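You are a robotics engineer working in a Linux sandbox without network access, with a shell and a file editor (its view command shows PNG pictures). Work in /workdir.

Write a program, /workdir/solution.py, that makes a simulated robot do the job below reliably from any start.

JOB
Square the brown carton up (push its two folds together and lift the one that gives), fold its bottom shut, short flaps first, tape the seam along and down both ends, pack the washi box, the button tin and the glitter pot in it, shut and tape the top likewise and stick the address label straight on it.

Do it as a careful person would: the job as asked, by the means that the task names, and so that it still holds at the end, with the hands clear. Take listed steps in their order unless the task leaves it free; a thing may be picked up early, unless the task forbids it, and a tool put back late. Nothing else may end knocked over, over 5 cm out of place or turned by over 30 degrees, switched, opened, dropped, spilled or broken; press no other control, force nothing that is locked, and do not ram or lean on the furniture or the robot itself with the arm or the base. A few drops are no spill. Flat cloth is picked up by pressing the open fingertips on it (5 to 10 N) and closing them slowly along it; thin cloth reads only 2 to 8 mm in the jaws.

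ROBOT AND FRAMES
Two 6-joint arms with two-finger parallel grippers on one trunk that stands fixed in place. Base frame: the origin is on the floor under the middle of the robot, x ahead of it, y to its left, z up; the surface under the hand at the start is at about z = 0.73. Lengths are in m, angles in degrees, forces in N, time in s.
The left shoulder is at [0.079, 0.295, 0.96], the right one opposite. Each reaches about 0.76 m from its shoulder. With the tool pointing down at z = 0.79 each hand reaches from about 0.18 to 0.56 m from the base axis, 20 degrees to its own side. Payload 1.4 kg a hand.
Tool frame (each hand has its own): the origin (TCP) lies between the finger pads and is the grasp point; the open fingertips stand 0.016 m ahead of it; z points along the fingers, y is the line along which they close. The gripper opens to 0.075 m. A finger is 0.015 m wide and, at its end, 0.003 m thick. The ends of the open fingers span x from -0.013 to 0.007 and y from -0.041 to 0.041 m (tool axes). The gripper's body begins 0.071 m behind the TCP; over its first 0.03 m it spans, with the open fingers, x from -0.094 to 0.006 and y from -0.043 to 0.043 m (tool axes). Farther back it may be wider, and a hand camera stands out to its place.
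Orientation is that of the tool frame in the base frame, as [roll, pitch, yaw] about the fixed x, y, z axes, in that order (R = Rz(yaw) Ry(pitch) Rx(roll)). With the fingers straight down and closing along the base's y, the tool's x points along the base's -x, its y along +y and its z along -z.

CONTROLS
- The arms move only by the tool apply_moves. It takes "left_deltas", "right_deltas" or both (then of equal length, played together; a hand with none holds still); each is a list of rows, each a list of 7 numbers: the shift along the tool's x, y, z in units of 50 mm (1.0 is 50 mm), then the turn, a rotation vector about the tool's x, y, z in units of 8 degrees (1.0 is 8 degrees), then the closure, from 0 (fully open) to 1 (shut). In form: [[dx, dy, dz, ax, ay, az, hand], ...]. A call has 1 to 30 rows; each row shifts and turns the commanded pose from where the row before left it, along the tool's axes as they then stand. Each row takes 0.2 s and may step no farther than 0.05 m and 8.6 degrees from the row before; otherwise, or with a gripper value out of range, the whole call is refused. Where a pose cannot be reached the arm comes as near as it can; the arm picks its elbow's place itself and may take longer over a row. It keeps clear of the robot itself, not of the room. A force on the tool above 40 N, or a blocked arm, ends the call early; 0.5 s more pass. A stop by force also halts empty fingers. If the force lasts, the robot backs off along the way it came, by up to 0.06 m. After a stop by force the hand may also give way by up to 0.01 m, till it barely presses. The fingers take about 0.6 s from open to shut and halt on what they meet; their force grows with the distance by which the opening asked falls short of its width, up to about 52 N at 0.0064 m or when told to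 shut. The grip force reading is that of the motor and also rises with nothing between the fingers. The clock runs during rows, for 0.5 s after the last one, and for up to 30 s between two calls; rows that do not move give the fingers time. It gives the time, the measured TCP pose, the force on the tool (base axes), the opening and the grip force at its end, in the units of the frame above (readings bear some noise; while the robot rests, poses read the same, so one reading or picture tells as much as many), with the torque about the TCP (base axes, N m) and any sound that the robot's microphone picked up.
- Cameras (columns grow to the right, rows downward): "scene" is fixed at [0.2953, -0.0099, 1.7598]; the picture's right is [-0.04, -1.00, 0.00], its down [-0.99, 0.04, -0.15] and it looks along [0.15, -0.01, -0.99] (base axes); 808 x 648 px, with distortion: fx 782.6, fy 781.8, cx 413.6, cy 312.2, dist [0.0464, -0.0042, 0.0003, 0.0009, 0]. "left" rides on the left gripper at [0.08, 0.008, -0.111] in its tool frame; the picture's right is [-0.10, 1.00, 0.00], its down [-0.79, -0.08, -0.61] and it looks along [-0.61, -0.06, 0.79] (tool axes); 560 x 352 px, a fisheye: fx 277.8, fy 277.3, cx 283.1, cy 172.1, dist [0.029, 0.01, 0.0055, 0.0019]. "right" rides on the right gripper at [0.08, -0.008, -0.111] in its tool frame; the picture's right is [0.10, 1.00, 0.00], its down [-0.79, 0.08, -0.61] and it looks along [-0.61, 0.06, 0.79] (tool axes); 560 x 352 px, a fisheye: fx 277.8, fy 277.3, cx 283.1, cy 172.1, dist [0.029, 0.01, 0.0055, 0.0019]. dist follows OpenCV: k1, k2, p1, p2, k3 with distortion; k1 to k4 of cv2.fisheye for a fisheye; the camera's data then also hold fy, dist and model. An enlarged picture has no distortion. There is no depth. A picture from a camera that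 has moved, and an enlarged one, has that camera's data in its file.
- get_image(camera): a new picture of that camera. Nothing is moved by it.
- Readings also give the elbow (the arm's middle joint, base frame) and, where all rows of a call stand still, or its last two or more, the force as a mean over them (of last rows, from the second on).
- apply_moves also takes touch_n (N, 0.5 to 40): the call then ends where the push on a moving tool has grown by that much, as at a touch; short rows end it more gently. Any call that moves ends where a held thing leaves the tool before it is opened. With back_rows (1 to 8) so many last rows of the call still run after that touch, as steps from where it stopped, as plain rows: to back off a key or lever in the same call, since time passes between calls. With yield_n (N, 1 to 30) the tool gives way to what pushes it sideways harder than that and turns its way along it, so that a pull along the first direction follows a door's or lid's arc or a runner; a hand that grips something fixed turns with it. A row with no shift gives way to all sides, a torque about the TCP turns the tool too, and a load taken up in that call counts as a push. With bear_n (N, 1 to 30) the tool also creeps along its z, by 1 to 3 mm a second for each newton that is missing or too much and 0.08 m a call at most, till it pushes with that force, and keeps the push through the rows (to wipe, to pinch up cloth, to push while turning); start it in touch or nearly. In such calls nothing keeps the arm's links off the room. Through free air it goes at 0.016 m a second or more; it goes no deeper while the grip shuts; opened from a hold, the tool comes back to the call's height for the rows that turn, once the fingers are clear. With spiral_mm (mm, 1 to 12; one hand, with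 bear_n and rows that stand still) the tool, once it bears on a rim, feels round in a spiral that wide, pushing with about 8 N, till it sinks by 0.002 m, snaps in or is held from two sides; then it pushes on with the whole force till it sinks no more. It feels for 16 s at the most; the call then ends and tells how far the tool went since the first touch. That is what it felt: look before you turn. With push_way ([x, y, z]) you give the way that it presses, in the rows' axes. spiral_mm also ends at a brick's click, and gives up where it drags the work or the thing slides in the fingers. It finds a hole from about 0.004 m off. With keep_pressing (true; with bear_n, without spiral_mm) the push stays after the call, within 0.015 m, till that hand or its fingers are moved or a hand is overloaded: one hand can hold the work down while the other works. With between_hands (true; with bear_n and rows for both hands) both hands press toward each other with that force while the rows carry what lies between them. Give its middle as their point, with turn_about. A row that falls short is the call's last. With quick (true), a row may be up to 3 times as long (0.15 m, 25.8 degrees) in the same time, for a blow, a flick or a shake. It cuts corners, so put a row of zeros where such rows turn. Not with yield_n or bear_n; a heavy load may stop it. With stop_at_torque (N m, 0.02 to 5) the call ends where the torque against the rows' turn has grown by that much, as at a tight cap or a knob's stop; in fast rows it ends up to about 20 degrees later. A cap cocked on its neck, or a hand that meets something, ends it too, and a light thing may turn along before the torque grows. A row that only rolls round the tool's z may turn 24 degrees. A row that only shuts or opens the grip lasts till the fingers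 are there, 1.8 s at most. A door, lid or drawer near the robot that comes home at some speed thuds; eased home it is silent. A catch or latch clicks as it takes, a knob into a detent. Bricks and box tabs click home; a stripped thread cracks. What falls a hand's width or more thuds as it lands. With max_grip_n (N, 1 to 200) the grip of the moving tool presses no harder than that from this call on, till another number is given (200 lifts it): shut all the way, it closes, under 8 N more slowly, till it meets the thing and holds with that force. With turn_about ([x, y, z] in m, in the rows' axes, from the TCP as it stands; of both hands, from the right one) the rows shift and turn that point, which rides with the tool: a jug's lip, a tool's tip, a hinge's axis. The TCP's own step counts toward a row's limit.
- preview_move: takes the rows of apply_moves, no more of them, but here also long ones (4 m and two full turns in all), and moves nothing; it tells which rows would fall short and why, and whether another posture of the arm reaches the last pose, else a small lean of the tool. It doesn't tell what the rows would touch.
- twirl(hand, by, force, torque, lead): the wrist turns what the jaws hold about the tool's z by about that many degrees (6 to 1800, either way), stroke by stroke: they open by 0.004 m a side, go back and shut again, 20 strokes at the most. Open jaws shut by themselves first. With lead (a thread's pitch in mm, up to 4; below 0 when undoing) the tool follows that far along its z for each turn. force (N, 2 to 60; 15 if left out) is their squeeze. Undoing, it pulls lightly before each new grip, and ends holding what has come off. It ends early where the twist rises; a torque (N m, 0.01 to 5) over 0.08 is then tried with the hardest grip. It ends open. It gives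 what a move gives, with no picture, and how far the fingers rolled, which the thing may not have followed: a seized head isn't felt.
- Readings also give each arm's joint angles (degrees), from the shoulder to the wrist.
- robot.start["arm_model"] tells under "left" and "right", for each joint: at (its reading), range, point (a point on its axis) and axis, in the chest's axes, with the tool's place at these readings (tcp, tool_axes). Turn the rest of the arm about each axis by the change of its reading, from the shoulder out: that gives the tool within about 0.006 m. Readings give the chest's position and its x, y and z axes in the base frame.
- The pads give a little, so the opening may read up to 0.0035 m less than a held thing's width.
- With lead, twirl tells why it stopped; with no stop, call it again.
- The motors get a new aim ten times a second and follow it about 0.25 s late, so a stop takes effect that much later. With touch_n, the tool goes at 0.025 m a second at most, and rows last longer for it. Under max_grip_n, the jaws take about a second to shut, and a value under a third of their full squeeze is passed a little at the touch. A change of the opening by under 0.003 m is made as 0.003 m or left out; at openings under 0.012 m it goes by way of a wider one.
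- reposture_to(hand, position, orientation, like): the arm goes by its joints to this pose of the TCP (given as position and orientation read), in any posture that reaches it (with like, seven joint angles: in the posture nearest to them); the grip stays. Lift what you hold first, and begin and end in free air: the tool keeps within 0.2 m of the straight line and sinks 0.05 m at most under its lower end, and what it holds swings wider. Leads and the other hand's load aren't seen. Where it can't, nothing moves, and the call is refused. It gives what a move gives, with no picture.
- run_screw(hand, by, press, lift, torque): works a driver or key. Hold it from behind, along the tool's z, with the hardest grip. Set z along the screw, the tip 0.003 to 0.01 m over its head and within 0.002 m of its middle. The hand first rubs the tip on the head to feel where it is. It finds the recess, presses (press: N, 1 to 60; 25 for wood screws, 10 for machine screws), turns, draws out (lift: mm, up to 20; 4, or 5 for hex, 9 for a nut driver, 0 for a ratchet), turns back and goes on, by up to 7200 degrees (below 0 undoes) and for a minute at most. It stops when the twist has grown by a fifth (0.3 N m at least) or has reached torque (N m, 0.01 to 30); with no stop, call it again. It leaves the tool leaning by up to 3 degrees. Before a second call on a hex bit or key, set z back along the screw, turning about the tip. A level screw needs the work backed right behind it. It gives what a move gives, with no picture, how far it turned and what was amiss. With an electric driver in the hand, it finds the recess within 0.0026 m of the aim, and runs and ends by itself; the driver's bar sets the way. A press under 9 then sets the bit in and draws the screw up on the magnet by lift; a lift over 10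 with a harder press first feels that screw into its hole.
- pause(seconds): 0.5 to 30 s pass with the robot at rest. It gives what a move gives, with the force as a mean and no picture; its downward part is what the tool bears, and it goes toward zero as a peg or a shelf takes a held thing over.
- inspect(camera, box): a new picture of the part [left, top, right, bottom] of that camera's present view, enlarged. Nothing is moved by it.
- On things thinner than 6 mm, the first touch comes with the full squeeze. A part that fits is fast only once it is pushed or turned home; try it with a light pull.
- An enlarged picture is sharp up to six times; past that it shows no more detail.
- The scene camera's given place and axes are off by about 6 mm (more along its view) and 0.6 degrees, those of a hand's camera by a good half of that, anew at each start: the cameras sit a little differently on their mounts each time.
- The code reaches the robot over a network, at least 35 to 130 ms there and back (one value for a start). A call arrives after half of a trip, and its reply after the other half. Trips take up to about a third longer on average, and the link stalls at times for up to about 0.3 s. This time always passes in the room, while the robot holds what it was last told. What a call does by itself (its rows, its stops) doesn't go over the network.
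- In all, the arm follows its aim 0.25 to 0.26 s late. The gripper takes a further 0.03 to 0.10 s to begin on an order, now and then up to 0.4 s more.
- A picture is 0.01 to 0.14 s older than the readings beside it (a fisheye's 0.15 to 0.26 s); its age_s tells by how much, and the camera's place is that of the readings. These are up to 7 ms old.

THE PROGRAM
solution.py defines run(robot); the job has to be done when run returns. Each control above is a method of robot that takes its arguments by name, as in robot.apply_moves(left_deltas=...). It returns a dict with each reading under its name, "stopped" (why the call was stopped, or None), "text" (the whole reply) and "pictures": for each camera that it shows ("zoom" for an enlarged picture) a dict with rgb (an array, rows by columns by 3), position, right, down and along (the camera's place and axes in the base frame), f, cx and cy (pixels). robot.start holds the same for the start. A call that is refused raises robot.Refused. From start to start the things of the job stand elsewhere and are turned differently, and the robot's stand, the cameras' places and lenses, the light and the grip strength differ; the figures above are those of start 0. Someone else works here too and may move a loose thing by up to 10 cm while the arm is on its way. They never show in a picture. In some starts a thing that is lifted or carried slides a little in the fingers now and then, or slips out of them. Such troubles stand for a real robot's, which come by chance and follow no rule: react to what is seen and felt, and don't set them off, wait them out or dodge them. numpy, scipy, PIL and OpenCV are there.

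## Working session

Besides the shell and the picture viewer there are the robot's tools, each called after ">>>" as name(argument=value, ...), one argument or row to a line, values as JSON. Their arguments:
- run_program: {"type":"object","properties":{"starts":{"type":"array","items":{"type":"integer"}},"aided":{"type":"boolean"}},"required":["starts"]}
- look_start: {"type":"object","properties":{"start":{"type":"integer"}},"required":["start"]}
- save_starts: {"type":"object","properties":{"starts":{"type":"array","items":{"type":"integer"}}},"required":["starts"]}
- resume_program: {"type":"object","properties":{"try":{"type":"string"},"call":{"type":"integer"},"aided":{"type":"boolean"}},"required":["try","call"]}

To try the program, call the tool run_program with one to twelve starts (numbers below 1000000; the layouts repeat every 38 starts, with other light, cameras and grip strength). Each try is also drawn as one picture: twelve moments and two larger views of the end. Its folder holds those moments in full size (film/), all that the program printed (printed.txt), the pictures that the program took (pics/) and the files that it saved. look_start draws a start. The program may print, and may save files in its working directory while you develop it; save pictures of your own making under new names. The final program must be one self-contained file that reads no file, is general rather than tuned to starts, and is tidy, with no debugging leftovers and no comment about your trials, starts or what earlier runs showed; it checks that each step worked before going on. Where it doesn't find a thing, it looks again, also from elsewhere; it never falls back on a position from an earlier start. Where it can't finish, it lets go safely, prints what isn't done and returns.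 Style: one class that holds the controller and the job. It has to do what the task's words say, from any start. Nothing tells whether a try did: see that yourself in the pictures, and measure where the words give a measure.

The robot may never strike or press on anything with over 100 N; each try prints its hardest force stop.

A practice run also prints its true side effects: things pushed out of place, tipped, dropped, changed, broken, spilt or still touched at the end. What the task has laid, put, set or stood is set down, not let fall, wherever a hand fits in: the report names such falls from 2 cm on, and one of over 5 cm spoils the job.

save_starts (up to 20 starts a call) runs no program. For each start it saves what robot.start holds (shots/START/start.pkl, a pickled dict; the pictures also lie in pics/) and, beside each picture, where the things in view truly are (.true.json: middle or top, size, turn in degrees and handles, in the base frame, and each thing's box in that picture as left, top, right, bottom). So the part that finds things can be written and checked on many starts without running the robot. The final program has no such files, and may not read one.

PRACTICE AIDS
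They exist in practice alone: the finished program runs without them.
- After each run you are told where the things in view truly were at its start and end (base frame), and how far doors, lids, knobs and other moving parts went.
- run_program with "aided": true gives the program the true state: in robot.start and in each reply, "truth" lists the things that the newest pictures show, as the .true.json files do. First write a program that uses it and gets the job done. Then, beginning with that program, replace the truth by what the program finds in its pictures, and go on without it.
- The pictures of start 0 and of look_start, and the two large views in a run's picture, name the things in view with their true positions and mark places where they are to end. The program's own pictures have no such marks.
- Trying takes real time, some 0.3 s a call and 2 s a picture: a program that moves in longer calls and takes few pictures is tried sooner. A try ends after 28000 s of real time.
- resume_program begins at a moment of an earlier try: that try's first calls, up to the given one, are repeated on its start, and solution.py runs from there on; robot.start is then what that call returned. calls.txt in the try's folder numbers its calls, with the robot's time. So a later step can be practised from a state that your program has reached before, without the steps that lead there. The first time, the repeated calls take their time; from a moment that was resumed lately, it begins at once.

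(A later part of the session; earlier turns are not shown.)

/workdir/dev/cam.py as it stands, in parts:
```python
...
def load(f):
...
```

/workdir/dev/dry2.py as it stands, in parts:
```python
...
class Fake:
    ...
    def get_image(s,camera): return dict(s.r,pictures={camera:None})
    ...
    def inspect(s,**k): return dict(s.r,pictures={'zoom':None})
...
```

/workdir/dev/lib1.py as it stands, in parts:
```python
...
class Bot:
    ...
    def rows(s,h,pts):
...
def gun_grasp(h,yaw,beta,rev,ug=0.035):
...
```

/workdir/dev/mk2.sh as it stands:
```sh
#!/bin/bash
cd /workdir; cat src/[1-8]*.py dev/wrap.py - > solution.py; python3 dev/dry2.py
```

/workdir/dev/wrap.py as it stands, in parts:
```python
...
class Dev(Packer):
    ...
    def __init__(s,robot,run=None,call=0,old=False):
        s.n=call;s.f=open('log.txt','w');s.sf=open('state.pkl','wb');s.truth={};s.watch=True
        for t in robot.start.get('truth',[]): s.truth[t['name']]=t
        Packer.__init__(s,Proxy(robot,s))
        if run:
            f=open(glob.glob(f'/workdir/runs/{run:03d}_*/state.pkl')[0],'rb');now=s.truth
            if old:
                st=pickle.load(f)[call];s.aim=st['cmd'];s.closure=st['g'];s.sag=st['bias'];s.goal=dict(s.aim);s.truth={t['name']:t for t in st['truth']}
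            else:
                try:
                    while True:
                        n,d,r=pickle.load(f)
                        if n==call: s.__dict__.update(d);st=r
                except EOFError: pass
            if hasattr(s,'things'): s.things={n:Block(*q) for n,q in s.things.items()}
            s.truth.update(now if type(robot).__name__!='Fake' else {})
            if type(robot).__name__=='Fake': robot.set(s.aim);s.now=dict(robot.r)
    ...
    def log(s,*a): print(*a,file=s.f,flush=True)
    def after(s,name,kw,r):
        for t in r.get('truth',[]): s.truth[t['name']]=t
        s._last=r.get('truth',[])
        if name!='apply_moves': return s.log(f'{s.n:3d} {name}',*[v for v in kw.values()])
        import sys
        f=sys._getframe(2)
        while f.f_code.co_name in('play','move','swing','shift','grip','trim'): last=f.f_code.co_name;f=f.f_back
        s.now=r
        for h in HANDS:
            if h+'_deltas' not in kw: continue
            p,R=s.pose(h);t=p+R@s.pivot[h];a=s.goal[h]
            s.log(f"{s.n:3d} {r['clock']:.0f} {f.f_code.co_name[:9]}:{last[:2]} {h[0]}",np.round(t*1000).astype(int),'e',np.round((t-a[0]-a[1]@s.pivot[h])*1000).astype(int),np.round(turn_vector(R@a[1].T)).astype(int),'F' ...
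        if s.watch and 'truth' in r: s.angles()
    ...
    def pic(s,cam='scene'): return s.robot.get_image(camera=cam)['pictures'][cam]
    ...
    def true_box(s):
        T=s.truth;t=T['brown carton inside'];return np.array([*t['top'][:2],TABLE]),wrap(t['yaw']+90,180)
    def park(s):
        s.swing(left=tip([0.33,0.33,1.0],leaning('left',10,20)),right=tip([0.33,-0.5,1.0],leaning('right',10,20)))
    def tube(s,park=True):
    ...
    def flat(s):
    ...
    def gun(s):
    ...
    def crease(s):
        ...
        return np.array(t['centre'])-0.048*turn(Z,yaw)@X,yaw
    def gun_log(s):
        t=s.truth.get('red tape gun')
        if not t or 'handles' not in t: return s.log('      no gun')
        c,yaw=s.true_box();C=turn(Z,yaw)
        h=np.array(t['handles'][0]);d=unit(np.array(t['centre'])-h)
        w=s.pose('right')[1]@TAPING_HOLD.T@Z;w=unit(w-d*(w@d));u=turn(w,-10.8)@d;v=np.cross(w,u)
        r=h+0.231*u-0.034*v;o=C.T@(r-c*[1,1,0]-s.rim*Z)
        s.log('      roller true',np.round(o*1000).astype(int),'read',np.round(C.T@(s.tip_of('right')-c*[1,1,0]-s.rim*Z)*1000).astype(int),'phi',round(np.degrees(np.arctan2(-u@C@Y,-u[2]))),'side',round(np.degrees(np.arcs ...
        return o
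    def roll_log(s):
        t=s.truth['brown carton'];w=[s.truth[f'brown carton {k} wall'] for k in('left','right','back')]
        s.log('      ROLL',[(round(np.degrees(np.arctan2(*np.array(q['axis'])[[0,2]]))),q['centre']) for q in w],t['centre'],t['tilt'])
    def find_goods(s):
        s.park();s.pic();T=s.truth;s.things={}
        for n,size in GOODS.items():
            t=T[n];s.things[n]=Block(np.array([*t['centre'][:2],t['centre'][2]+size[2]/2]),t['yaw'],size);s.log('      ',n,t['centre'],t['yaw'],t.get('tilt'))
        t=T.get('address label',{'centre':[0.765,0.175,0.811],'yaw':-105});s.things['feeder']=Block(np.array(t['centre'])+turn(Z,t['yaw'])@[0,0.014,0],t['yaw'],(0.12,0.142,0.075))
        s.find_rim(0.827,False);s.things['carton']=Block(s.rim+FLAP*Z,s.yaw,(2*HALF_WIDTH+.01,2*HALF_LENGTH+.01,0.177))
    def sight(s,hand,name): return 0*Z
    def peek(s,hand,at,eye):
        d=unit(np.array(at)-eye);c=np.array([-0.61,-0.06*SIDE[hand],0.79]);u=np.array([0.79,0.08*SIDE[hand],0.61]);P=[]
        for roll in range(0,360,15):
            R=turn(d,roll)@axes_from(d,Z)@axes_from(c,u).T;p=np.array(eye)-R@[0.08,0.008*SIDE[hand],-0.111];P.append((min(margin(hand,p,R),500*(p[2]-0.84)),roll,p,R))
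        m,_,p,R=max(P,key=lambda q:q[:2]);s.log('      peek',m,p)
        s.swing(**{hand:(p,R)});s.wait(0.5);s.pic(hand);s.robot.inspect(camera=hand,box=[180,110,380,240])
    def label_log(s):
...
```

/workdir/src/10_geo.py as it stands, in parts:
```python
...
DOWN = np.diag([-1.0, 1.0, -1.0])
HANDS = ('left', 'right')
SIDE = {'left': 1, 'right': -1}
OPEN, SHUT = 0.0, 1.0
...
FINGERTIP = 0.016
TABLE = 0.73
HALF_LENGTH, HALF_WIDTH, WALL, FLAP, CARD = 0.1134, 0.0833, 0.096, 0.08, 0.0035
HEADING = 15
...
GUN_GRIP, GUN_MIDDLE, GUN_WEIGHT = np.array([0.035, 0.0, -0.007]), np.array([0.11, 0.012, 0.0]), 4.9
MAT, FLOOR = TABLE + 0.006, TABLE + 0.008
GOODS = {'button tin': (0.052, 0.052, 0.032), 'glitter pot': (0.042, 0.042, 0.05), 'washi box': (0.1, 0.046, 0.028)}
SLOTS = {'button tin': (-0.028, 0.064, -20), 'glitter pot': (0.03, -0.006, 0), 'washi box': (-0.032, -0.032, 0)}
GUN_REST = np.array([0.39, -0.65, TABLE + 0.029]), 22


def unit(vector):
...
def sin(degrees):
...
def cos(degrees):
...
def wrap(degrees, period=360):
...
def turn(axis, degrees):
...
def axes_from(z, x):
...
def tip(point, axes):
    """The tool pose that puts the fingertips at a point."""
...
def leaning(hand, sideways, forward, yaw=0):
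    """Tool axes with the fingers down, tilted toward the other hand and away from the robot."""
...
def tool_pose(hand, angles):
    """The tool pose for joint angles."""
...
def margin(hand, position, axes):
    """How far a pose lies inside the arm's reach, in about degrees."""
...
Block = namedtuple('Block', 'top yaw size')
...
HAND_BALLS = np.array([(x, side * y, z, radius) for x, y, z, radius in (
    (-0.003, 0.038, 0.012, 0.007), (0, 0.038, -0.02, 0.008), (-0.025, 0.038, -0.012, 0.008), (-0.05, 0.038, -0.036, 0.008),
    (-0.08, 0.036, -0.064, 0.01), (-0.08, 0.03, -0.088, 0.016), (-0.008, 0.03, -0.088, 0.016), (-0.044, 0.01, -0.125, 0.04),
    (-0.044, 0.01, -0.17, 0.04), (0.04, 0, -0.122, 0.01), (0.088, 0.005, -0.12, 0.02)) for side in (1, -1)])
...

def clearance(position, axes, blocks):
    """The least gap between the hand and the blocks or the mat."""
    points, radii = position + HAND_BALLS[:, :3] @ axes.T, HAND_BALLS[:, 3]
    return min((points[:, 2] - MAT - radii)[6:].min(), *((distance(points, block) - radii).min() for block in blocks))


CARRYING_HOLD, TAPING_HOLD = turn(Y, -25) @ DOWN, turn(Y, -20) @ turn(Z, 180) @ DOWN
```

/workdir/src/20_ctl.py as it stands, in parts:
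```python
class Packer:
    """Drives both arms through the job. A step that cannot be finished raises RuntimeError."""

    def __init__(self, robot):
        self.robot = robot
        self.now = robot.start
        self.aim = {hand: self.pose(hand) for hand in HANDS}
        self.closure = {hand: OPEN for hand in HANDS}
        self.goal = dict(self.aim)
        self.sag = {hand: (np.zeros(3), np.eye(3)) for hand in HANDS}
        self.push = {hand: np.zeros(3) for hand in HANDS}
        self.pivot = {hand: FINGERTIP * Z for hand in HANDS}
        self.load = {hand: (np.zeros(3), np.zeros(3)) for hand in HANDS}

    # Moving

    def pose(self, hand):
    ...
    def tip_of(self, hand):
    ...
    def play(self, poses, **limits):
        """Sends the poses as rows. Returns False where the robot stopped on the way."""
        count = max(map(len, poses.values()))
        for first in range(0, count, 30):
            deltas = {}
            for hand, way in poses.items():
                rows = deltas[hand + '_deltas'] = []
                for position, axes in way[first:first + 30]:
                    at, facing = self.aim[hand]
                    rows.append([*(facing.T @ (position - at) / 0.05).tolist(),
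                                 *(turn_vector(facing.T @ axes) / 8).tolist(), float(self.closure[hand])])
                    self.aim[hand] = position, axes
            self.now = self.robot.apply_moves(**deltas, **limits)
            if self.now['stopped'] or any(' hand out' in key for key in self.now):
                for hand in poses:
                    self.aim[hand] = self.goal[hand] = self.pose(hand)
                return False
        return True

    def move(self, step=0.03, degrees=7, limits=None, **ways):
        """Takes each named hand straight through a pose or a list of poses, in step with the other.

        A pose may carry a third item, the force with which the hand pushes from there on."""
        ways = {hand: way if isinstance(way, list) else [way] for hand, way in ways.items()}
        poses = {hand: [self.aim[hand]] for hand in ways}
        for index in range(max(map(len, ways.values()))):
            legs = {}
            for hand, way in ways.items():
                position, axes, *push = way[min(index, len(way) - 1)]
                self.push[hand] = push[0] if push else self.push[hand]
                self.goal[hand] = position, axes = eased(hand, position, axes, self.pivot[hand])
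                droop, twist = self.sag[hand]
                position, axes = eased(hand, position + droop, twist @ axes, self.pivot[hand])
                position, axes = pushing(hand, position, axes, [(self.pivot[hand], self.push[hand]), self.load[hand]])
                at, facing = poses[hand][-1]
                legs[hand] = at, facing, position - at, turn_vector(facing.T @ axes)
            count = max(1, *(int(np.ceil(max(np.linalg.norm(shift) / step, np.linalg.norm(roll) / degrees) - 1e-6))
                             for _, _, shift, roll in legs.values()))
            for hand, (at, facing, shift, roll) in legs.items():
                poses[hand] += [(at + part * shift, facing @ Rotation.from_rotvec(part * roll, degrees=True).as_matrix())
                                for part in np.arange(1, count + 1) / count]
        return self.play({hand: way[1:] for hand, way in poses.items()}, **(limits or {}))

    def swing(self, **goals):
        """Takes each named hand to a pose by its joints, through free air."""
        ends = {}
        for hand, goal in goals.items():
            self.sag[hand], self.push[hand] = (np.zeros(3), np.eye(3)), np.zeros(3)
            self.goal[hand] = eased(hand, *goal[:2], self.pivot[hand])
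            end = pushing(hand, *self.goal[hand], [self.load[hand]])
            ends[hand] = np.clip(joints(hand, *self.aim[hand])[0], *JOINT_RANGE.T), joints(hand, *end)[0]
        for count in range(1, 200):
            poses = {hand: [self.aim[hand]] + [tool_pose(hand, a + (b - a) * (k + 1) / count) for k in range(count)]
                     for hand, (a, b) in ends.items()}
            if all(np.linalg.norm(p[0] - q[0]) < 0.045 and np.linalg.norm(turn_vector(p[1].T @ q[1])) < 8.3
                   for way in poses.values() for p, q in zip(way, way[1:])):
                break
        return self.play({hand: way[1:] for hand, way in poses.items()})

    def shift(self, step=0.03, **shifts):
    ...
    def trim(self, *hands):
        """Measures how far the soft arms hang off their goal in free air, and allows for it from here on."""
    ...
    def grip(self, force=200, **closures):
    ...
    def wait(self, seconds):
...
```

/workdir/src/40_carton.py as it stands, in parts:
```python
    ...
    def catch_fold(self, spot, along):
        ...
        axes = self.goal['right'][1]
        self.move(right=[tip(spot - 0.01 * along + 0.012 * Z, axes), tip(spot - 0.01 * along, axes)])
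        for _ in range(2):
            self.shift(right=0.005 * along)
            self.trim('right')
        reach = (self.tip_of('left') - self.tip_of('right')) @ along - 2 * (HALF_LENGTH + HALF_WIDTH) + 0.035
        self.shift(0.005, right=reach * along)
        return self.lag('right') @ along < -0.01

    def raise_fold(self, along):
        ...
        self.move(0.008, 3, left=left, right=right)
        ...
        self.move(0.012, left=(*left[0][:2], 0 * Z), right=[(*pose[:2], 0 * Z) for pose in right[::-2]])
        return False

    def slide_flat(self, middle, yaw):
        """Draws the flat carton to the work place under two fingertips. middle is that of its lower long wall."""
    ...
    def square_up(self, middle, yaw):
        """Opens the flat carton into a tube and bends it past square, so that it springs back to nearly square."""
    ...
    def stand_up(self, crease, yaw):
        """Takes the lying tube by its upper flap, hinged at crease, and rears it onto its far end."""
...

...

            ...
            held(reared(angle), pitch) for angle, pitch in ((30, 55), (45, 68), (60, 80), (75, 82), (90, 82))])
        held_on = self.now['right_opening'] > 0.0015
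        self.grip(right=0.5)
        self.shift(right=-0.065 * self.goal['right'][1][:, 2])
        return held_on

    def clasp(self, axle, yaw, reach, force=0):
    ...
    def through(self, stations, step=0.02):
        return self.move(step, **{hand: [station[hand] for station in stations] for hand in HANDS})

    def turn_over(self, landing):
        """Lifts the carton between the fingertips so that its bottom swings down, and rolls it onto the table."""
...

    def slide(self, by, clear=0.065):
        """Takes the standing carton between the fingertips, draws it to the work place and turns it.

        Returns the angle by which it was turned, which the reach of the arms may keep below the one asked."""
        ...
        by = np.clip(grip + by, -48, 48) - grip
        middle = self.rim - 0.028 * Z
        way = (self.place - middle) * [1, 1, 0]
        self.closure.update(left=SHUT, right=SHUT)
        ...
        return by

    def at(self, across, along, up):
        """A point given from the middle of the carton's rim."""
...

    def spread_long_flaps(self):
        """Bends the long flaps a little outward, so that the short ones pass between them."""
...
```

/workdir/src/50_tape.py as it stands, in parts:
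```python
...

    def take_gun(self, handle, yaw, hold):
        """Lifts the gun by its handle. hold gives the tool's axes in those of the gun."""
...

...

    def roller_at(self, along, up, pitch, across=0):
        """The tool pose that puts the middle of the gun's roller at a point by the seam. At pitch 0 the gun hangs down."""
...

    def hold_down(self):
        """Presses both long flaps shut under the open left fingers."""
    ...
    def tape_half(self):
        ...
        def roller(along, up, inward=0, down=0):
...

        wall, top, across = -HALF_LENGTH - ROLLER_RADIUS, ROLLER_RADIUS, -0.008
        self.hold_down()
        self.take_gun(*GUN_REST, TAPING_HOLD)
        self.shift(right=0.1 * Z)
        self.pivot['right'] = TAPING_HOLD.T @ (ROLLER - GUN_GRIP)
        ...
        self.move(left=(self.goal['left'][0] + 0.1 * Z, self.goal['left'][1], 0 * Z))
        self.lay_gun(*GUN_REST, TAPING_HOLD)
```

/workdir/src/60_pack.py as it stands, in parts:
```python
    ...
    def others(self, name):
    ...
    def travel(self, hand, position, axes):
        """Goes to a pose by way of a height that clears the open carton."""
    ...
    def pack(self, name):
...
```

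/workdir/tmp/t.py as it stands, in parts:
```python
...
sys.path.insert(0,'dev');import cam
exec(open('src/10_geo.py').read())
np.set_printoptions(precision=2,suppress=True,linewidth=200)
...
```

```bash
cd /workdir && cp -r src tmp/src_ctx7 && python3 - <<'E'
import re
def sub(f,a,b,n=1):
    s=open(f).read();assert a in s,(f,a);open(f,'w').write(s.replace(a,b,n))
g='src/10_geo.py'
sub(g,"GUN_REST = np.array([0.39, -0.65, TABLE + 0.029]), 22\n","HANDLE_HEIGHT, HANDLE_WIDTH = TABLE + 0.029, 0.022\nLABEL_HEIGHT, LABEL_OFFSET = TABLE + 0.081, 0.036\nUPENDED, UPRIGHT = TABLE + 0.177, TABLE + 0.097\n")
sub(g,"GOODS = {'button tin': (0.052, 0.052, 0.032), 'glitter pot': (0.042, 0.042, 0.05), 'washi box': (0.1, 0.046, 0.028)}",
      "GOODS = {'washi box': (0.1, 0.046, 0.028), 'button tin': (0.052, 0.052, 0.032), 'glitter pot': (0.042, 0.042, 0.05)}")
sub(g,"SLOTS = {'button tin': (-0.028, 0.064, -20), 'glitter pot': (0.03, -0.006, 0), 'washi box': (-0.032, -0.032, 0)}",
      "SLOTS = {'washi box': (-0.032, -0.032, 0), 'button tin': (-0.028, 0.064, -20), 'glitter pot': (0.03, -0.006, 0)}")
sub(g,'''def clearance(position, axes, blocks):
    """The least gap between the hand and the blocks or the mat."""
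    points, radii = position + HAND_BALLS[:, :3] @ axes.T, HAND_BALLS[:, 3]
''','''def balls(position, axes):
    return position + HAND_BALLS[:, :3] @ axes.T


def swept(hand, start, end, count):
    """Poses on the way between two sets of joint angles, raised at the shoulder where the hand would dip."""
    way = np.linspace(start, end, count + 1)
    lowest = np.array([balls(*tool_pose(hand, angles))[:, 2].min() for angles in way])
    way[:, 1] -= 150 * np.maximum(np.linspace(lowest[0], lowest[-1], count + 1) - lowest, 0)
    return [tool_pose(hand, angles) for angles in way[1:]]


def gap(pose, other):
    """The least gap between two hands."""
    apart = np.linalg.norm(balls(*pose)[:, None] - balls(*other), axis=-1)
    return (apart - HAND_BALLS[:, 3] - HAND_BALLS[:, 3:]).min()


def clearance(position, axes, blocks):
    """The least gap between the hand and the blocks or the mat."""
    points, radii = balls(position, axes), HAND_BALLS[:, 3]
''')
sub(g,"CARRYING_HOLD, TAPING_HOLD =","""PARKED = {hand: tip([0.06, 0.3 * SIDE[hand], 1.04] + radius * turn(Z, heading) @ X, leaning(hand, 0, 20, heading))
          for hand, heading, radius in (('left', 50, 0.28), ('right', -100, 0.32))}
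CARRYING_HOLD, TAPING_HOLD =""")
c='src/20_ctl.py'
sub(c,'A step that cannot be finished raises RuntimeError."""','''A move that is stopped raises InterruptedError,
    and a step that cannot be finished RuntimeError."""''')
sub(c,'''        """Sends the poses as rows. Returns False where the robot stopped on the way."""\n''','')
sub(c,'''                return False
        return True
''','''                raise InterruptedError(self.now['stopped'] or 'a pose was out of reach')
''')
sub(c,"def move(self, step=0.03, degrees=7, limits=None, **ways):","def move(self, step=0.03, degrees=7, **ways):")
sub(c,"return self.play({hand: way[1:] for hand, way in poses.items()}, **(limits or {}))","self.play({hand: way[1:] for hand, way in poses.items()})")
sub(c,'''            poses = {hand: [self.aim[hand]] + [tool_pose(hand, a + (b - a) * (k + 1) / count) for k in range(count)]
                     for hand, (a, b) in ends.items()}
''','''            poses = {hand: [self.aim[hand]] + swept(hand, *ends[hand], count) for hand in ends}
''')
s=open(c).read().replace('return self.play(','self.play(').replace('return self.move(','self.move(');open(c,'w').write(s)
open(c,'a').write('''
    def park(self, *hands):
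        """Takes the hands up and aside, out of the scene camera's view."""
        away = {hand: PARKED[hand] for hand in hands or HANDS if np.linalg.norm(self.goal[hand][0] - PARKED[hand][0]) > 0.001}
        if away:
            self.swing(**away)
''')
t='src/50_tape.py'
s=open(t).read()
a=s.index('    def take_gun');b=s.index('    def roller_at')
s=s[:a]+'''    def gun_grasp(self, handle, yaw, hold, up=0):
        """The pose that holds the lying gun by its handle. hold gives the tool's axes in those of the gun."""
        return handle + turn(Z, yaw) @ GUN_GRIP + up * Z, turn(Z, yaw) @ hold

    def take_gun(self, hold):
        self.closure['right'] = OPEN
        for _ in range(6):
            if hold is TAPING_HOLD and margin('right', *self.gun_grasp(*self.gun, hold)) < 3:
                self.carry_gun(self.gun_rest)
            expected = self.gun[0]
            self.swing(right=self.gun_grasp(*self.gun, hold, 0.14))
            self.move(right=self.gun_grasp(*self.gun, hold, 0.08))
            self.trim('right')
            if not self.sight_gun():
                self.find_gun()
            elif np.linalg.norm(self.gun[0] - expected) < 0.03:
                self.move(0.015, right=[self.gun_grasp(*self.gun, hold, up) for up in (0.05, 0)])
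                self.grip(right=SHUT)
                if abs(self.now['right_opening'] - HANDLE_WIDTH) < 0.006:
                    self.hold, self.load['right'] = hold, (hold.T @ (GUN_MIDDLE - GUN_GRIP), GUN_WEIGHT * Z)
                    self.shift(0.015, right=0.075 * Z)
                    return
                self.grip(right=OPEN)
                self.shift(right=0.1 * Z)
        raise RuntimeError('the tape gun could not be taken')

    def lay_gun(self, place):
        self.pivot['right'] = FINGERTIP * Z
        self.swing(right=self.gun_grasp(*place, self.hold, 0.075))
        self.move(0.015, right=self.gun_grasp(*place, self.hold, 0.035))
        self.trim('right')
        self.move(0.008, right=self.gun_grasp(*place, self.hold, 0.005))
        self.load['right'] = 0 * Z, 0 * Z
        self.move(0.004, 2, right=self.gun_grasp(*place, self.hold))
        self.grip(right=OPEN)
        self.gun, self.hold = place, None
        self.shift(right=0.12 * Z)

    def carry_gun(self, place):
        self.take_gun(CARRYING_HOLD)
        taken = self.gun
        self.lay_gun(place)
        return taken

'''+s[b:]
s=s.replace('''        self.hold_down()
        self.take_gun(*GUN_REST, TAPING_HOLD)
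''','''        self.hold_down()
        self.take_gun(TAPING_HOLD)
''').replace("self.lay_gun(*GUN_REST, TAPING_HOLD)","self.lay_gun(self.gun_rest)").replace("ROLLER_RADIUS, -0.008","ROLLER_RADIUS, 0")
s=s.replace('''        self.trim('right')
        self.move(0.008, right=roller(wall, -0.062, 12))''','''        self.trim('right')
        across = -self.roller_offset()
        self.move(0.008, right=[roller(wall - 0.025, -0.062), roller(wall, -0.062, 12)])''')
open(t,'w').write(s)
k='src/40_carton.py'
sub(k,'''    def slide(self, by, clear=0.065):
        """Takes the standing carton between the fingertips, draws it to the work place and turns it.
''','''    def slide(self, place, by):
        """Takes the standing carton between the fingertips, draws it to a place and turns it.
''')
sub(k,'''        middle = self.rim - 0.028 * Z
        way = (self.place - middle) * [1, 1, 0]''','''        middle, clear = self.rim - 0.028 * Z, 0.065 + 0.045 * cos(self.flaps.min())
        way = (place - middle) * [1, 1, 0]''')
sub(k,'''    def at(self, across, along, up):''','''    def arrange(self, place, by):
        """Brings the standing carton to a place and turns it by an angle, in as many goes as it takes."""
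        for _ in range(8):
            if abs(by) < 8 and np.linalg.norm((self.rim - place)[:2]) < 0.022:
                return
            before = self.yaw
            asked = self.slide(place, by)
            self.find_carton()
            by -= asked + wrap(self.yaw - before - asked, 180)
        raise RuntimeError('the carton could not be brought into place')

    def at(self, across, along, up):''')
s=open(k).read().replace("        held_on = self.now['right_opening'] > 0.0015\n","").replace("        return held_on\n","");open(k,'w').write(s)
E
cat > src/70_label.py <<'E'

    # The label

    def pinch(self, middle, yaw, way, tilt, shift=0 * Z):
        """The pose that holds a label by its free end, which points toward yaw - 90, shifted in the label's axes.

        way tells from how far round the side the fingers come, how steeply, and which way the camera points."""
        side, slope, flip = way
        frame = turn(Z, yaw)
        axes = frame @ turn(Y, -slope * np.sign(side)) @ turn(X, -tilt) @ turn(Z, side) @ axes_from(Y, flip * X)
        return tip(middle + frame @ (shift + [0.018 * sin(side), -0.041 - 0.007 * abs(sin(side)), 0]), axes)

    def peeling(self, middle, yaw, way, tilt):
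        """Poses above the label's free end, before it, on it, and on the way off the feeder."""
        back = -0.04 * turn(Z, way[0] / 2) @ Y
        return [self.pinch(middle, yaw, way, tilt, shift) for shift in (
            back + 0.09 * Z, back, 0 * Z, 0.02 * Z - 0.004 * Y, 0.05 * Z - 0.012 * Y, 0.1 * Z - 0.02 * Y)]

    def laying(self, middle, yaw, way):
        """Poses that lower the drooping label till its far half lies flat."""
        way = way[0], 5 * (abs(way[0]) > 45), way[2]
        return [self.pinch(middle, yaw, way, tilt, back * Y + up * Z) for back, up, tilt in (
            (0.02, 0.11, 15), (0.018, 0.06, 15), (0.012, 0.04, 20), (0.005, 0.022, 28), (0, 0.009, 33))]

    def dabbing(self, hand, point, up=0):
        return tip(point + up * Z, leaning(hand, 25, 10))

    def plan_laying(self, hand, way, place):
        """Cost, yaw and side of the seam of the best way to lay the label on the carton at a place."""
        other, choices = HANDS[hand == 'left'], [(np.inf, 0, 1)]
        for yaw in self.yaw + np.arange(0, 360, 15):
            for flap in (np.sign(way[0]),) if abs(way[0]) > 25 else (1, -1):
                middle = np.r_[place[:2], UPRIGHT] + flap * LABEL_OFFSET * turn(Z, yaw) @ X
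                poses, pin = self.laying(middle, yaw, way), self.dabbing(other, middle + 0.035 * turn(Z, yaw) @ Y)
                reach = min(margin(hand, *poses[0]), margin(hand, *poses[-1]), margin(other, *pin))
                if reach > 9 and SIDE[hand] * poses[-1][1][1, 2] < -0.3 and gap(poses[-1], pin) > 0.01 \
                        and clearance(*poses[-1], self.others('carton')) > 0.02:
                    choices.append((abs(wrap(yaw - self.yaw, 180)) / 10 - min(reach, 25) / 2, yaw, flap))
        return min(choices)

    def plan_label(self, middle, yaw):
        """The hand, way and tilt with which to take the label, and the carton's place and yaw for laying it."""
        ways = [(side, slope, flip) for side in range(-90, 91, 10) for slope in ((0, 8, 16, 24) if side else (0,))
                for flip in ((1, -1) if abs(side) < 25 else (np.sign(side),))]
        takes = []
        for hand in HANDS:
            for way in ways:
                for tilt in range(0, 61, 10):
                    reach = min(margin(hand, *pose) for pose in self.peeling(middle, yaw, way, tilt)[1:5])
                    if reach > 4:
                        takes.append((0.4 * abs(way[0]) + max(0, tilt - 20) + 2 * way[1] - 2 * min(reach, 12), hand, way, tilt))
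        for _, hand, way, tilt in sorted(takes):
            poses = self.peeling(middle, yaw, way, tilt)[1:3]
            for y in (self.place[1], -0.25, -0.33):
                place = np.array([self.place[0], y, TABLE])
                carton = Block(place + WALL * Z, 0, (0.25, 0.25, WALL))
                if min(clearance(*pose, [carton, self.things['leaflet']]) for pose in poses) > 0.02:
                    cost, turned, flap = self.plan_laying(hand, way, place)
                    if cost < np.inf:
                        return hand, way, tilt, place, turned, flap
        raise RuntimeError('the label is out of reach')

    def peel_label(self, hand, way, tilt):
        poses = self.peeling(*self.find_label(), way, tilt)
        self.closure[hand] = 0.47
        self.travel(hand, *poses[0])
        self.move(0.02, **{hand: poses[1]})
        self.trim(hand)
        self.trim(hand)
        self.move(0.008, **{hand: poses[2]})
        self.grip(**{hand: SHUT})
        self.move(0.008, **{hand: poses[3:]})

    def lay_label(self, hand, way, yaw, flap):
        """Lays the label on a long flap, pins it with the other hand and lets go."""
        other, yaw = HANDS[hand == 'left'], yaw + wrap(self.yaw - yaw, 180)
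        frame = turn(Z, yaw)
        middle = self.rim + 0.004 * Z + flap * LABEL_OFFSET * frame @ X
        poses = self.laying(middle, yaw, way)
        self.travel(hand, *poses[0])
        self.move(0.015, **{hand: poses[1]})
        self.trim(hand)
        self.move(0.008, **{hand: poses[2:]})
        for _ in range(3):
            seen, turned = self.sight_label(middle, yaw)
            if abs(turned - yaw) < 2 and np.linalg.norm(seen - middle) < 0.006:
                break
            position, axes = self.goal[hand]
            back = turn(Z, yaw - turned)
            self.move(0.008, 3, **{hand: (middle + back @ (position - seen), back @ axes)})
        pin = middle + 0.035 * frame @ Y
        self.closure[other] = SHUT
        self.travel(other, *self.dabbing(other, pin, 0.04))
        self.trim(other)
        self.move(0.008, **{other: [self.dabbing(other, pin), (*self.dabbing(other, pin), -12 * Z)]})
        self.grip(**{hand: 0.85})
        self.shift(0.008, **{hand: frame @ [0, -0.04, 0.012]})
        self.shift(**{hand: frame @ [0, -0.03, 0.08]})
        self.park(hand)
        self.press_label(other, middle, frame)

    def press_label(self, hand, middle, frame):
        """Dabs the label down all over, from its pinned end on."""
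        dabs = [(*self.dabbing(hand, middle + 0.035 * frame @ Y, 0.014), 0 * Z)]
        for row, along in enumerate(np.linspace(0.046, -0.046, 6)):
            for across in np.array([-0.024, 0, 0.024]) * (-1) ** row:
                point = middle + frame @ [across, along, 0]
                dabs += [(*self.dabbing(hand, point, up), -force * Z) for up, force in ((0.014, 0), (0, 12), (0, 12), (0.014, 0))]
        self.move(0.012, **{hand: dabs})
        self.shift(**{hand: 0.08 * Z})

    def stick_label(self):
        self.things['carton'] = Block(self.rim, self.yaw, (2 * HALF_WIDTH, 2 * HALF_LENGTH, WALL))
        hand, way, tilt, place, yaw, flap = self.plan_label(*self.find_label())
        self.arrange(self.place, wrap(yaw - self.yaw, 180))
        self.arrange(place, wrap(yaw - self.yaw, 180))
        self.peel_label(hand, way, tilt)
        self.lay_label(hand, way, yaw, flap)
E
cat > src/80_job.py <<'E'

    # The job

    def recover(self):
        """Draws the hands back after a stop, and puts down what they hold."""
        for hand in HANDS:
            self.sag[hand], self.push[hand] = (np.zeros(3), np.eye(3)), np.zeros(3)
        if self.hold is not None and self.now['right_opening'] > 0.01:
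            self.shift(left=0.08 * Z, right=0.08 * Z)
            self.lay_gun(self.gun_rest)
        self.hold, self.pivot['right'], self.load['right'] = None, FINGERTIP * Z, (0 * Z, 0 * Z)
        self.shift(left=0.1 * Z, right=0.1 * Z)
        self.park()

    def insist(self, step, done, tries=3):
        """Repeats a step till a look shows that it has worked."""
        for _ in range(tries):
            try:
                step()
            except InterruptedError:
                self.recover()
            if done():
                return
        raise RuntimeError(f'{step.__name__.replace("_", " ")} did not work')

    def prepare(self):
        """Looks the table over, chooses the work place and clears the tape gun from it."""
        self.calibrate()
        edge = self.find_edge()
        self.find_goods()
        nearest = min(block.top[1] - np.hypot(*block.size[:2]) / 2 for name, block in self.things.items() if name != 'leaflet')
        self.place = np.array([np.clip(edge + 0.17, 0.37, 0.47), np.clip(nearest - 0.19, -0.2, -0.15), TABLE])
        self.gun_rest = np.array([np.clip(edge + 0.07, 0.3, 0.4), -0.65, HANDLE_HEIGHT]), 24
        self.find_gun()
        self.gun_home = self.carry_gun(self.gun_rest)

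    def open_carton(self):
        def placed():
            self.find_tube()
            return np.linalg.norm(self.tube[0] - self.place) < 0.03 and abs(self.tube[1]) < 10

        self.find_tube()
        self.insist(lambda: self.slide_flat(*self.tube[:2]), placed)
        self.insist(lambda: self.square_up(*self.tube[:2]), lambda: self.find_tube() > 70)
        self.insist(lambda: self.stand_up(self.crease(), self.tube[1]), lambda: self.find_carton(UPENDED) is not None)

    def fold(self):
        def fold_short_flaps():
            self.spread_long_flaps()
            self.fold_short_flaps()

        self.insist(fold_short_flaps, lambda: self.find_carton()[:2].min() > 45)
        self.insist(self.fold_long_flaps, lambda: self.find_carton()[2:].min() > 35)

    def tape(self):
        for by in (0, -180):
            self.arrange(self.place, wrap(HEADING - self.yaw, 180) + by)
            self.insist(self.tape_half, self.half_taped)

    def close_bottom(self):
        self.fold()
        self.tape()
        self.arrange(self.place, wrap(HEADING - self.yaw, 180))
        self.insist(lambda: self.turn_over(np.array([self.place[0], -0.34, TABLE])), lambda: self.find_carton(UPRIGHT) is not None)

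    def pack_goods(self):
        for name in GOODS:
            self.pack(name)

    def close_top(self):
        self.find_carton()
        self.arrange(self.place, wrap(HEADING - self.yaw, 180))
        self.fold()
        self.tape()

    def put_gun_back(self):
        self.find_carton()
        self.arrange(self.place, 0)
        self.carry_gun(self.gun_home)

    def work(self):
        steps = [self.prepare, self.open_carton, self.close_bottom, self.pack_goods, self.close_top, self.stick_label, self.put_gun_back]
        try:
            while steps:
                steps[0]()
                steps.pop(0)
        except (RuntimeError, InterruptedError, self.robot.Refused) as trouble:
            print(f'Stopped because {trouble}. Not done:', ', '.join(step.__name__.replace('_', ' ') for step in steps))
            self.recover()
        self.park()
E
cat > src/30_see.py <<'E'

    # Looking

    def look(self, point=None, size=0.55):
        """A picture of the scene camera, enlarged round a point where one is given."""
        if point is None:
            return self.robot.get_image(camera='scene')['pictures']['scene']
        camera = self.robot.start['pictures']['scene']
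        way = point - camera['position']
        middle = np.array([camera['cx'], camera['cy']]) + camera['f'] * np.array([way @ camera['right'], way @ camera['down']]) / (way @ camera['along'])
        half, whole = camera['f'] * size / 2 / (way @ camera['along']) * np.array([1, 0.85]), np.array(camera['rgb'].shape[1::-1])
        corner = np.clip(middle - half, 0, np.maximum(whole - 2 * half, 0))
        box = np.r_[corner, np.minimum(corner + 2 * half, whole)].astype(int).tolist()
        return self.robot.inspect(camera='scene', box=box)['pictures']['zoom']

    def glance(self, hand):
        return self.robot.get_image(camera=hand)['pictures'][hand]

    def show_fingertips(self, middle, yaw):
        eye = np.array(self.robot.start['pictures']['scene']['position'])
        for hand, along, across, heights in (('left', 0.06, -0.03, (0.2, 0.11)), ('right', -0.2, -0.03, (0.11, 0.2))):
            self.closure[hand] = SHUT
            for height in heights:
                behind = middle + turn(Z, yaw) @ [across, along, 0]
                point = behind + (eye - behind) * height / (eye[2] - TABLE)
                poses = [tip(point, leaning(hand, lean, forward)) for lean in range(-45, 46, 15) for forward in (0, 15, 30)]
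                pose = max(poses, key=lambda pose: abs(pose[1][:, 1] @ unit(eye - point)) + min(margin(hand, *pose) - 8, 0))
                self.swing(**{hand: pose})
                self.look(point, 0.2)
            self.park(hand)
E
python3 - <<'E'
s=open('/workdir/src/20_ctl.py').read()
s=s.replace("        self.load = {hand: (np.zeros(3), np.zeros(3)) for hand in HANDS}\n","        self.load = {hand: (np.zeros(3), np.zeros(3)) for hand in HANDS}\n        self.hold = None\n        self.things = {}\n")
open('/workdir/src/20_ctl.py','w').write(s)
E
cat tmp/edge.py; cat dev/edges.json
```

```text
import json,numpy as np,sys
sys.path.insert(0,'/workdir/dev')
from cam import *
ims=[];E={}
for s in range(38):
    c=load(f'/workdir/shots/{s}/pics/000_scene.png')
    T={}
    for k in('scene','left','right'):
        for t in json.load(open(f'/workdir/shots/{s}/pics/000_{k}.true.json'))['things']: T[t['name']]=t
    res=0.004;im=ortho(c,[0,0,0.73],[0,-1,0],[1,0,0],(-0.4,0.9),(0.1,0.86),res)
    g=cv2.GaussianBlur(np.log(im.astype(np.float32).mean(2)+1),(0,0),1);v=ndimage=cv2.erode((im.sum(2)>0).astype(np.uint8),np.ones((9,9)))>0
    d=np.where(v[1:-1],np.clip(g[:-2]-g[2:],-0.15,0.15),0).sum(1);x=0.86-res*(np.arange(len(d))+1);d[x>0.42]=0;e=x[d.argmax()];E[s]=round(float(e),3)
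    im=np.clip(im*(150/np.median(im[im.sum(2)>0])),0,255).astype(np.uint8)
    px=lambda p:(int((-p[1]+0.4)/res),int((0.86-p[0])/res))
    cv2.line(im,px((e,0.4)),px((e,0.3)),(255,0,0));cv2.line(im,px((0.33,-0.675)),px((0.62,-0.56)),(0,0,255),2)
    cv2.putText(im,f'{s} {e:.2f}',(2,12),0,0.45,(255,255,0))
    if s in(1,12,19,29,21,5,16,9,25,4,35,10,26,37,20,31): ims.append(im)
    print(s,E[s],[(n[:9],T[n]['centre'][:2]) for n in T if not any(k in n for k in('carton ','washi','button','glitter','label','mat')) or n=='carton leaflet'] if s<12 else '',end=' ' if s>=12 else '\n')
json.dump(E,open('/workdir/dev/edges.json','w'))
Image.fromarray(np.vstack([np.hstack(ims[i:i+4]) for i in range(0,16,4)])).save('/workdir/tmp/m.png')
{"0": 0.308, "1": 0.22, "2": 0.344, "3": 0.364, "4": 0.364, "5": 0.192, "6": 0.34, "7": 0.16, "8": 0.344, "9": 0.34, "10": 0.296, "11": 0.252, "12": 0.236, "13": 0.256, "14": 0.356, "15": 0.236, "16": 0.192, "17": 0.252, "18": 0.292, "19": 0.344, "20": 0.248, "21": 0.196, "22": 0.352, "23": 0.288, "24": 0.256, "25": 0.3, "26": 0.3, "27": 0.3, "28": 0.3, "29": 0.252, "30": 0.16, "31": 0.316, "32": 0.264, "33": 0.352, "34": 0.2, "35": 0.184, "36": 0.256, "37": 0.196}
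```

```bash
cd /workdir && python3 - <<'E'
s=open('dev/wrap.py').read()
a=s.index("    def park(s):");b=s.index("    def gun_log(s):")
new='''    def fake(s): return type(s.robot._r).__name__=='Fake'
    def look(s,*a,**k):
        if s.fake(): return s.robot.get_image(camera='scene')
        return Packer.look(s,*a,**k)
    def note(s,name,kw,r):
        import sys
        f=sys._getframe(2);names=[]
        while f and len(names)<6: names.append(f.f_code.co_name);f=f.f_back
        names=[n for n in names if n not in('look','glance','call','after','<lambda>')]
        pickle.dump(dict(n=s.n,by=names,cam=kw.get('camera'),kind=name,truth=r.get('truth'),all=copy.deepcopy(s.truth),pose={h:s.pose(h) for h in HANDS},opening={h:r[h+'_opening'] for h in HANDS},
            **{k:getattr(s,k,None) for k in('rim','yaw','place','gun','tube','level','flaps','hold')}),s._lf);s._lf.flush()
    def true_rim(s,z):
        c=[];T={t['name']:t for t in s._last};ref=s.truth['brown carton inside']['top'] if 'brown carton inside' in T else None
        if 'brown carton inside' in T: t=T['brown carton inside'];c=[(np.array(t['top']),t['yaw'])]
        W={n:np.array(t['centre']) for n,t in T.items() if n=='brown carton' or n.startswith('brown') and(n.endswith('wall') or n.endswith('flap'))}
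        if ref is None: ref=np.mean(list(W.values()),0)
        for n,t in T.items():
            if n=='brown carton': yaw=t['yaw'];d=0.0817*turn(Z,yaw)@Y
            elif n.startswith('brown') and n.endswith('wall'):
                v=np.array(t['centre'])-t['pivot'];yaw=np.degrees(np.arctan2(v[1],v[0]));d=turn(Z,yaw)@Y*(0.0817 if 'back' in n else 0.1117);yaw+=0 if 'back' in n else 90
            else: continue
            c.append((min((np.array(t['centre'])+k*d for k in(1,-1)),key=lambda p:np.linalg.norm((p-ref)[:2])),yaw))
        if not c:
            for n,t in T.items():
                if n.endswith('flap') and('front' in n or 'back' in n) and t['pivot'][2]>z-0.02:
                    v=np.array(t['centre'])-t['pivot'];d=unit(v*[1,1,0]);c.append((np.array(t['pivot'])+0.0817*d,np.degrees(np.arctan2(d[1],d[0]))+90))
        y0=c[0][1];return np.r_[np.mean([p for p,_ in c],0)[:2],z],wrap(y0+np.mean([wrap(y-y0,180) for _,y in c])+90,180)
    def find_carton(s,level=None):
        s.level=level or s.level;s.park();s.look(np.r_[(s.rim if level is None else s.place-(0.15*Y if level==UPRIGHT else 0*Y))[:2],s.level-0.03])
        if s.fake():
            s.rim,s.yaw=(np.r_[s.place[:2],s.level] if level is None else np.r_[s.place[0],-.34 if level==UPRIGHT else s.place[1],level]),getattr(s,'yaw',0)
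            if hasattr(s,'_to'): s.rim,s.yaw=np.r_[s._to[0][:2],s.level],wrap(s._to[1],180);del s._to
            s.flaps=np.full(4,60);return s.flaps
        T=s.truth;end='bottom' if s.level==UPENDED else 'top';S={t['name']:t for t in s._last}
        P=[t for n,t in S.items() if n.endswith(end+' flap')]
        if not P or any(abs(t['pivot'][2]-s.level)>0.015 for t in P): s.log('      not standing',[t['pivot'] for t in P]);return None
        s.flaps=np.array([T[f'brown carton {k} {end} flap']['now'] for k in('left','right','front','back')])
        s.rim,s.yaw=s.true_rim(s.level+(0.004 if s.flaps[2:].min()>30 else 0));s.log('      rim',s.rim,round(s.yaw,1),s.flaps);return s.flaps
    def slide(s,place,by):
        a=Packer.slide(s,place,by)
        if s.fake(): s._to=place,s.yaw+a
        return a
    def find_tube(s):
        s.park();s.look(s.tube[0]-0.06*Y+0.03*Z,0.62) if hasattr(s,'tube') else s.look()
        if s.fake(): s.tube=s.place.copy(),0,90;return 90
        T=s.truth;t=T['brown carton'];s.tube=np.array([*t['centre'][:2],TABLE]),t['yaw']+90,T['brown carton left wall']['now'] if 'brown carton left wall' in {t['name'] for t in s._last} else 180-T['brown carton back wall']['now']
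        s.log('      tube',s.tube,t['tilt']);return s.tube[2]
    def crease(s):
        if s.fake(): return s.place+[-0.048,-0.05,0.155]
        return np.array(s.truth['brown carton back wall']['centre'])-0.048*turn(Z,s.tube[1])@X
    def calibrate(s):
        s.park();s.look()
        t=s.truth['brown carton'];s.show_fingertips(np.array([*t['centre'][:2],TABLE]),t['yaw']+90)
    def true_gun(s):
        t={t['name']:t for t in s._last}.get('red tape gun') if not s.fake() else {'handles':[getattr(s,'gun',[[0.456,-0.455,0.759]])[0]],'yaw':getattr(s,'gun',[0,-21])[1]}
        if not t or 'handles' not in t: s.log('      no gun',t);return False
        s.gun=np.r_[t['handles'][0][:2],HANDLE_HEIGHT],t['yaw'];s.log('      gun',t['handles'],t['yaw'],t.get('tilt'));return True
    def find_gun(s):
        s.closure['right']=OPEN;s.swing(right=tip([0.33,-0.53,0.99],DOWN));s.glance('right')
        if not s.true_gun(): raise RuntimeError('no gun')
    def sight_gun(s): s.glance('right');return s.true_gun()
    def roller_offset(s):
        s.look(s.tip_of('right')+0.08*Z,0.4)
        if s.fake(): return 0
        o=s.gun_log();return 0 if o is None else o[0]
    def half_taped(s):
        s.peek('right',s.at(0,-HALF_LENGTH,-0.02),s.at(-0.03,-HALF_LENGTH-0.17,0.08));s.find_carton();return True
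    def find_label(s):
        s.park();t=s.truth['address label'];s.look(np.array(t['centre']),0.3);t=s.truth['address label'];s.label_log();return np.array(t['centre']),t['yaw']
    def sight_label(s,middle,yaw):
        s.look(middle,0.3);s.label_log()
        if s.fake(): return middle,yaw
        t=s.truth['address label'];return np.r_[t['centre'][:2],middle[2]],yaw+wrap(t['yaw']-yaw,180)
'''
s=s[:a]+new+s[b:]
s=s.replace("s.n=call;s.f=open('log.txt','w');","s.n=call;s._lf=open('looks.pkl','wb');s.f=open('log.txt','w');")
s=s.replace("        if name!='apply_moves': return","        if name in('get_image','inspect') and not s.fake(): s.note(name,kw,r)\n        if name!='apply_moves': return")
s=s.replace("in('play','move','swing','shift','grip','trim')","in('play','move','swing','shift','grip','trim','through')")
a=s.index("    def roll_log(s):");b=s.index("    def peek(s")
s=s[:a]+'''    def find_goods(s):
        s.park();s.look();T=s.truth
        for n,size in GOODS.items():
            if n in T: t=T[n];s.things[n]=Block(np.array([*t['centre'][:2],t['centre'][2]+size[2]/2]),t['yaw'],size);s.log('      ',n,t['centre'],t['yaw'],t.get('tilt'),n in {t['name'] for t in s._last})
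        t=T['label feeder'];s.things['feeder']=Block(np.r_[t['centre'][:2],LABEL_HEIGHT]+turn(Z,t['yaw'])@[0,-0.012,0],t['yaw'],(0.12,0.142,0.075))
        s.things['leaflet']=Block(np.array([1.2,-0.2,1.0]),0,(0.2,0.4,0.27))
        if getattr(s,'level',0)==UPRIGHT: s.find_carton();s.things['carton']=Block(s.rim+FLAP*Z,s.yaw,(2*HALF_WIDTH+.01,2*HALF_LENGTH+.01,0.177))
    def sight(s,hand,name):
        s.glance(hand);t=s.truth[name];d=(np.array(t['centre'])-s.things[name].top)*[1,1,0];s.log('      sight',d);return d if not s.fake() else 0*Z
'''+s[b:]
s=s.replace("s.swing(**{hand:(p,R)});s.wait(0.5);s.pic(hand);s.robot.inspect(camera=hand,box=[180,110,380,240])","s.swing(**{hand:(p,R)});s.pic(hand)")
s=s.replace("c,yaw=s.true_box();C=turn(Z,yaw)","c,yaw=s.rim,s.yaw;C=turn(Z,yaw)").replace("w=s.pose('right')[1]@TAPING_HOLD.T@Z","w=s.pose('right')[1]@TAPING_HOLD.T@Z")
s=s.replace("t=s.truth.get('red tape gun')\n        if not t or 'handles' not in t: return s.log('      no gun')","t={t['name']:t for t in s._last}.get('red tape gun')\n        if not t or 'handles' not in t: return s.log('      no gun')")
open('dev/wrap.py','w').write(s)
E
cat > tmp/main.py <<'E'
def run(robot):
    b=Dev(robot);b.watch=False
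    b.calibrate();b.find_gun()
    for hold in (CARRYING_HOLD,):
        b.swing(right=b.gun_grasp(*b.gun,hold,0.14));b.move(right=b.gun_grasp(*b.gun,hold,0.08));b.trim('right');b.sight_gun()
E
dev/mk2.sh < tmp/main.py
```

```text
dry ok 11 calls 29 s
```

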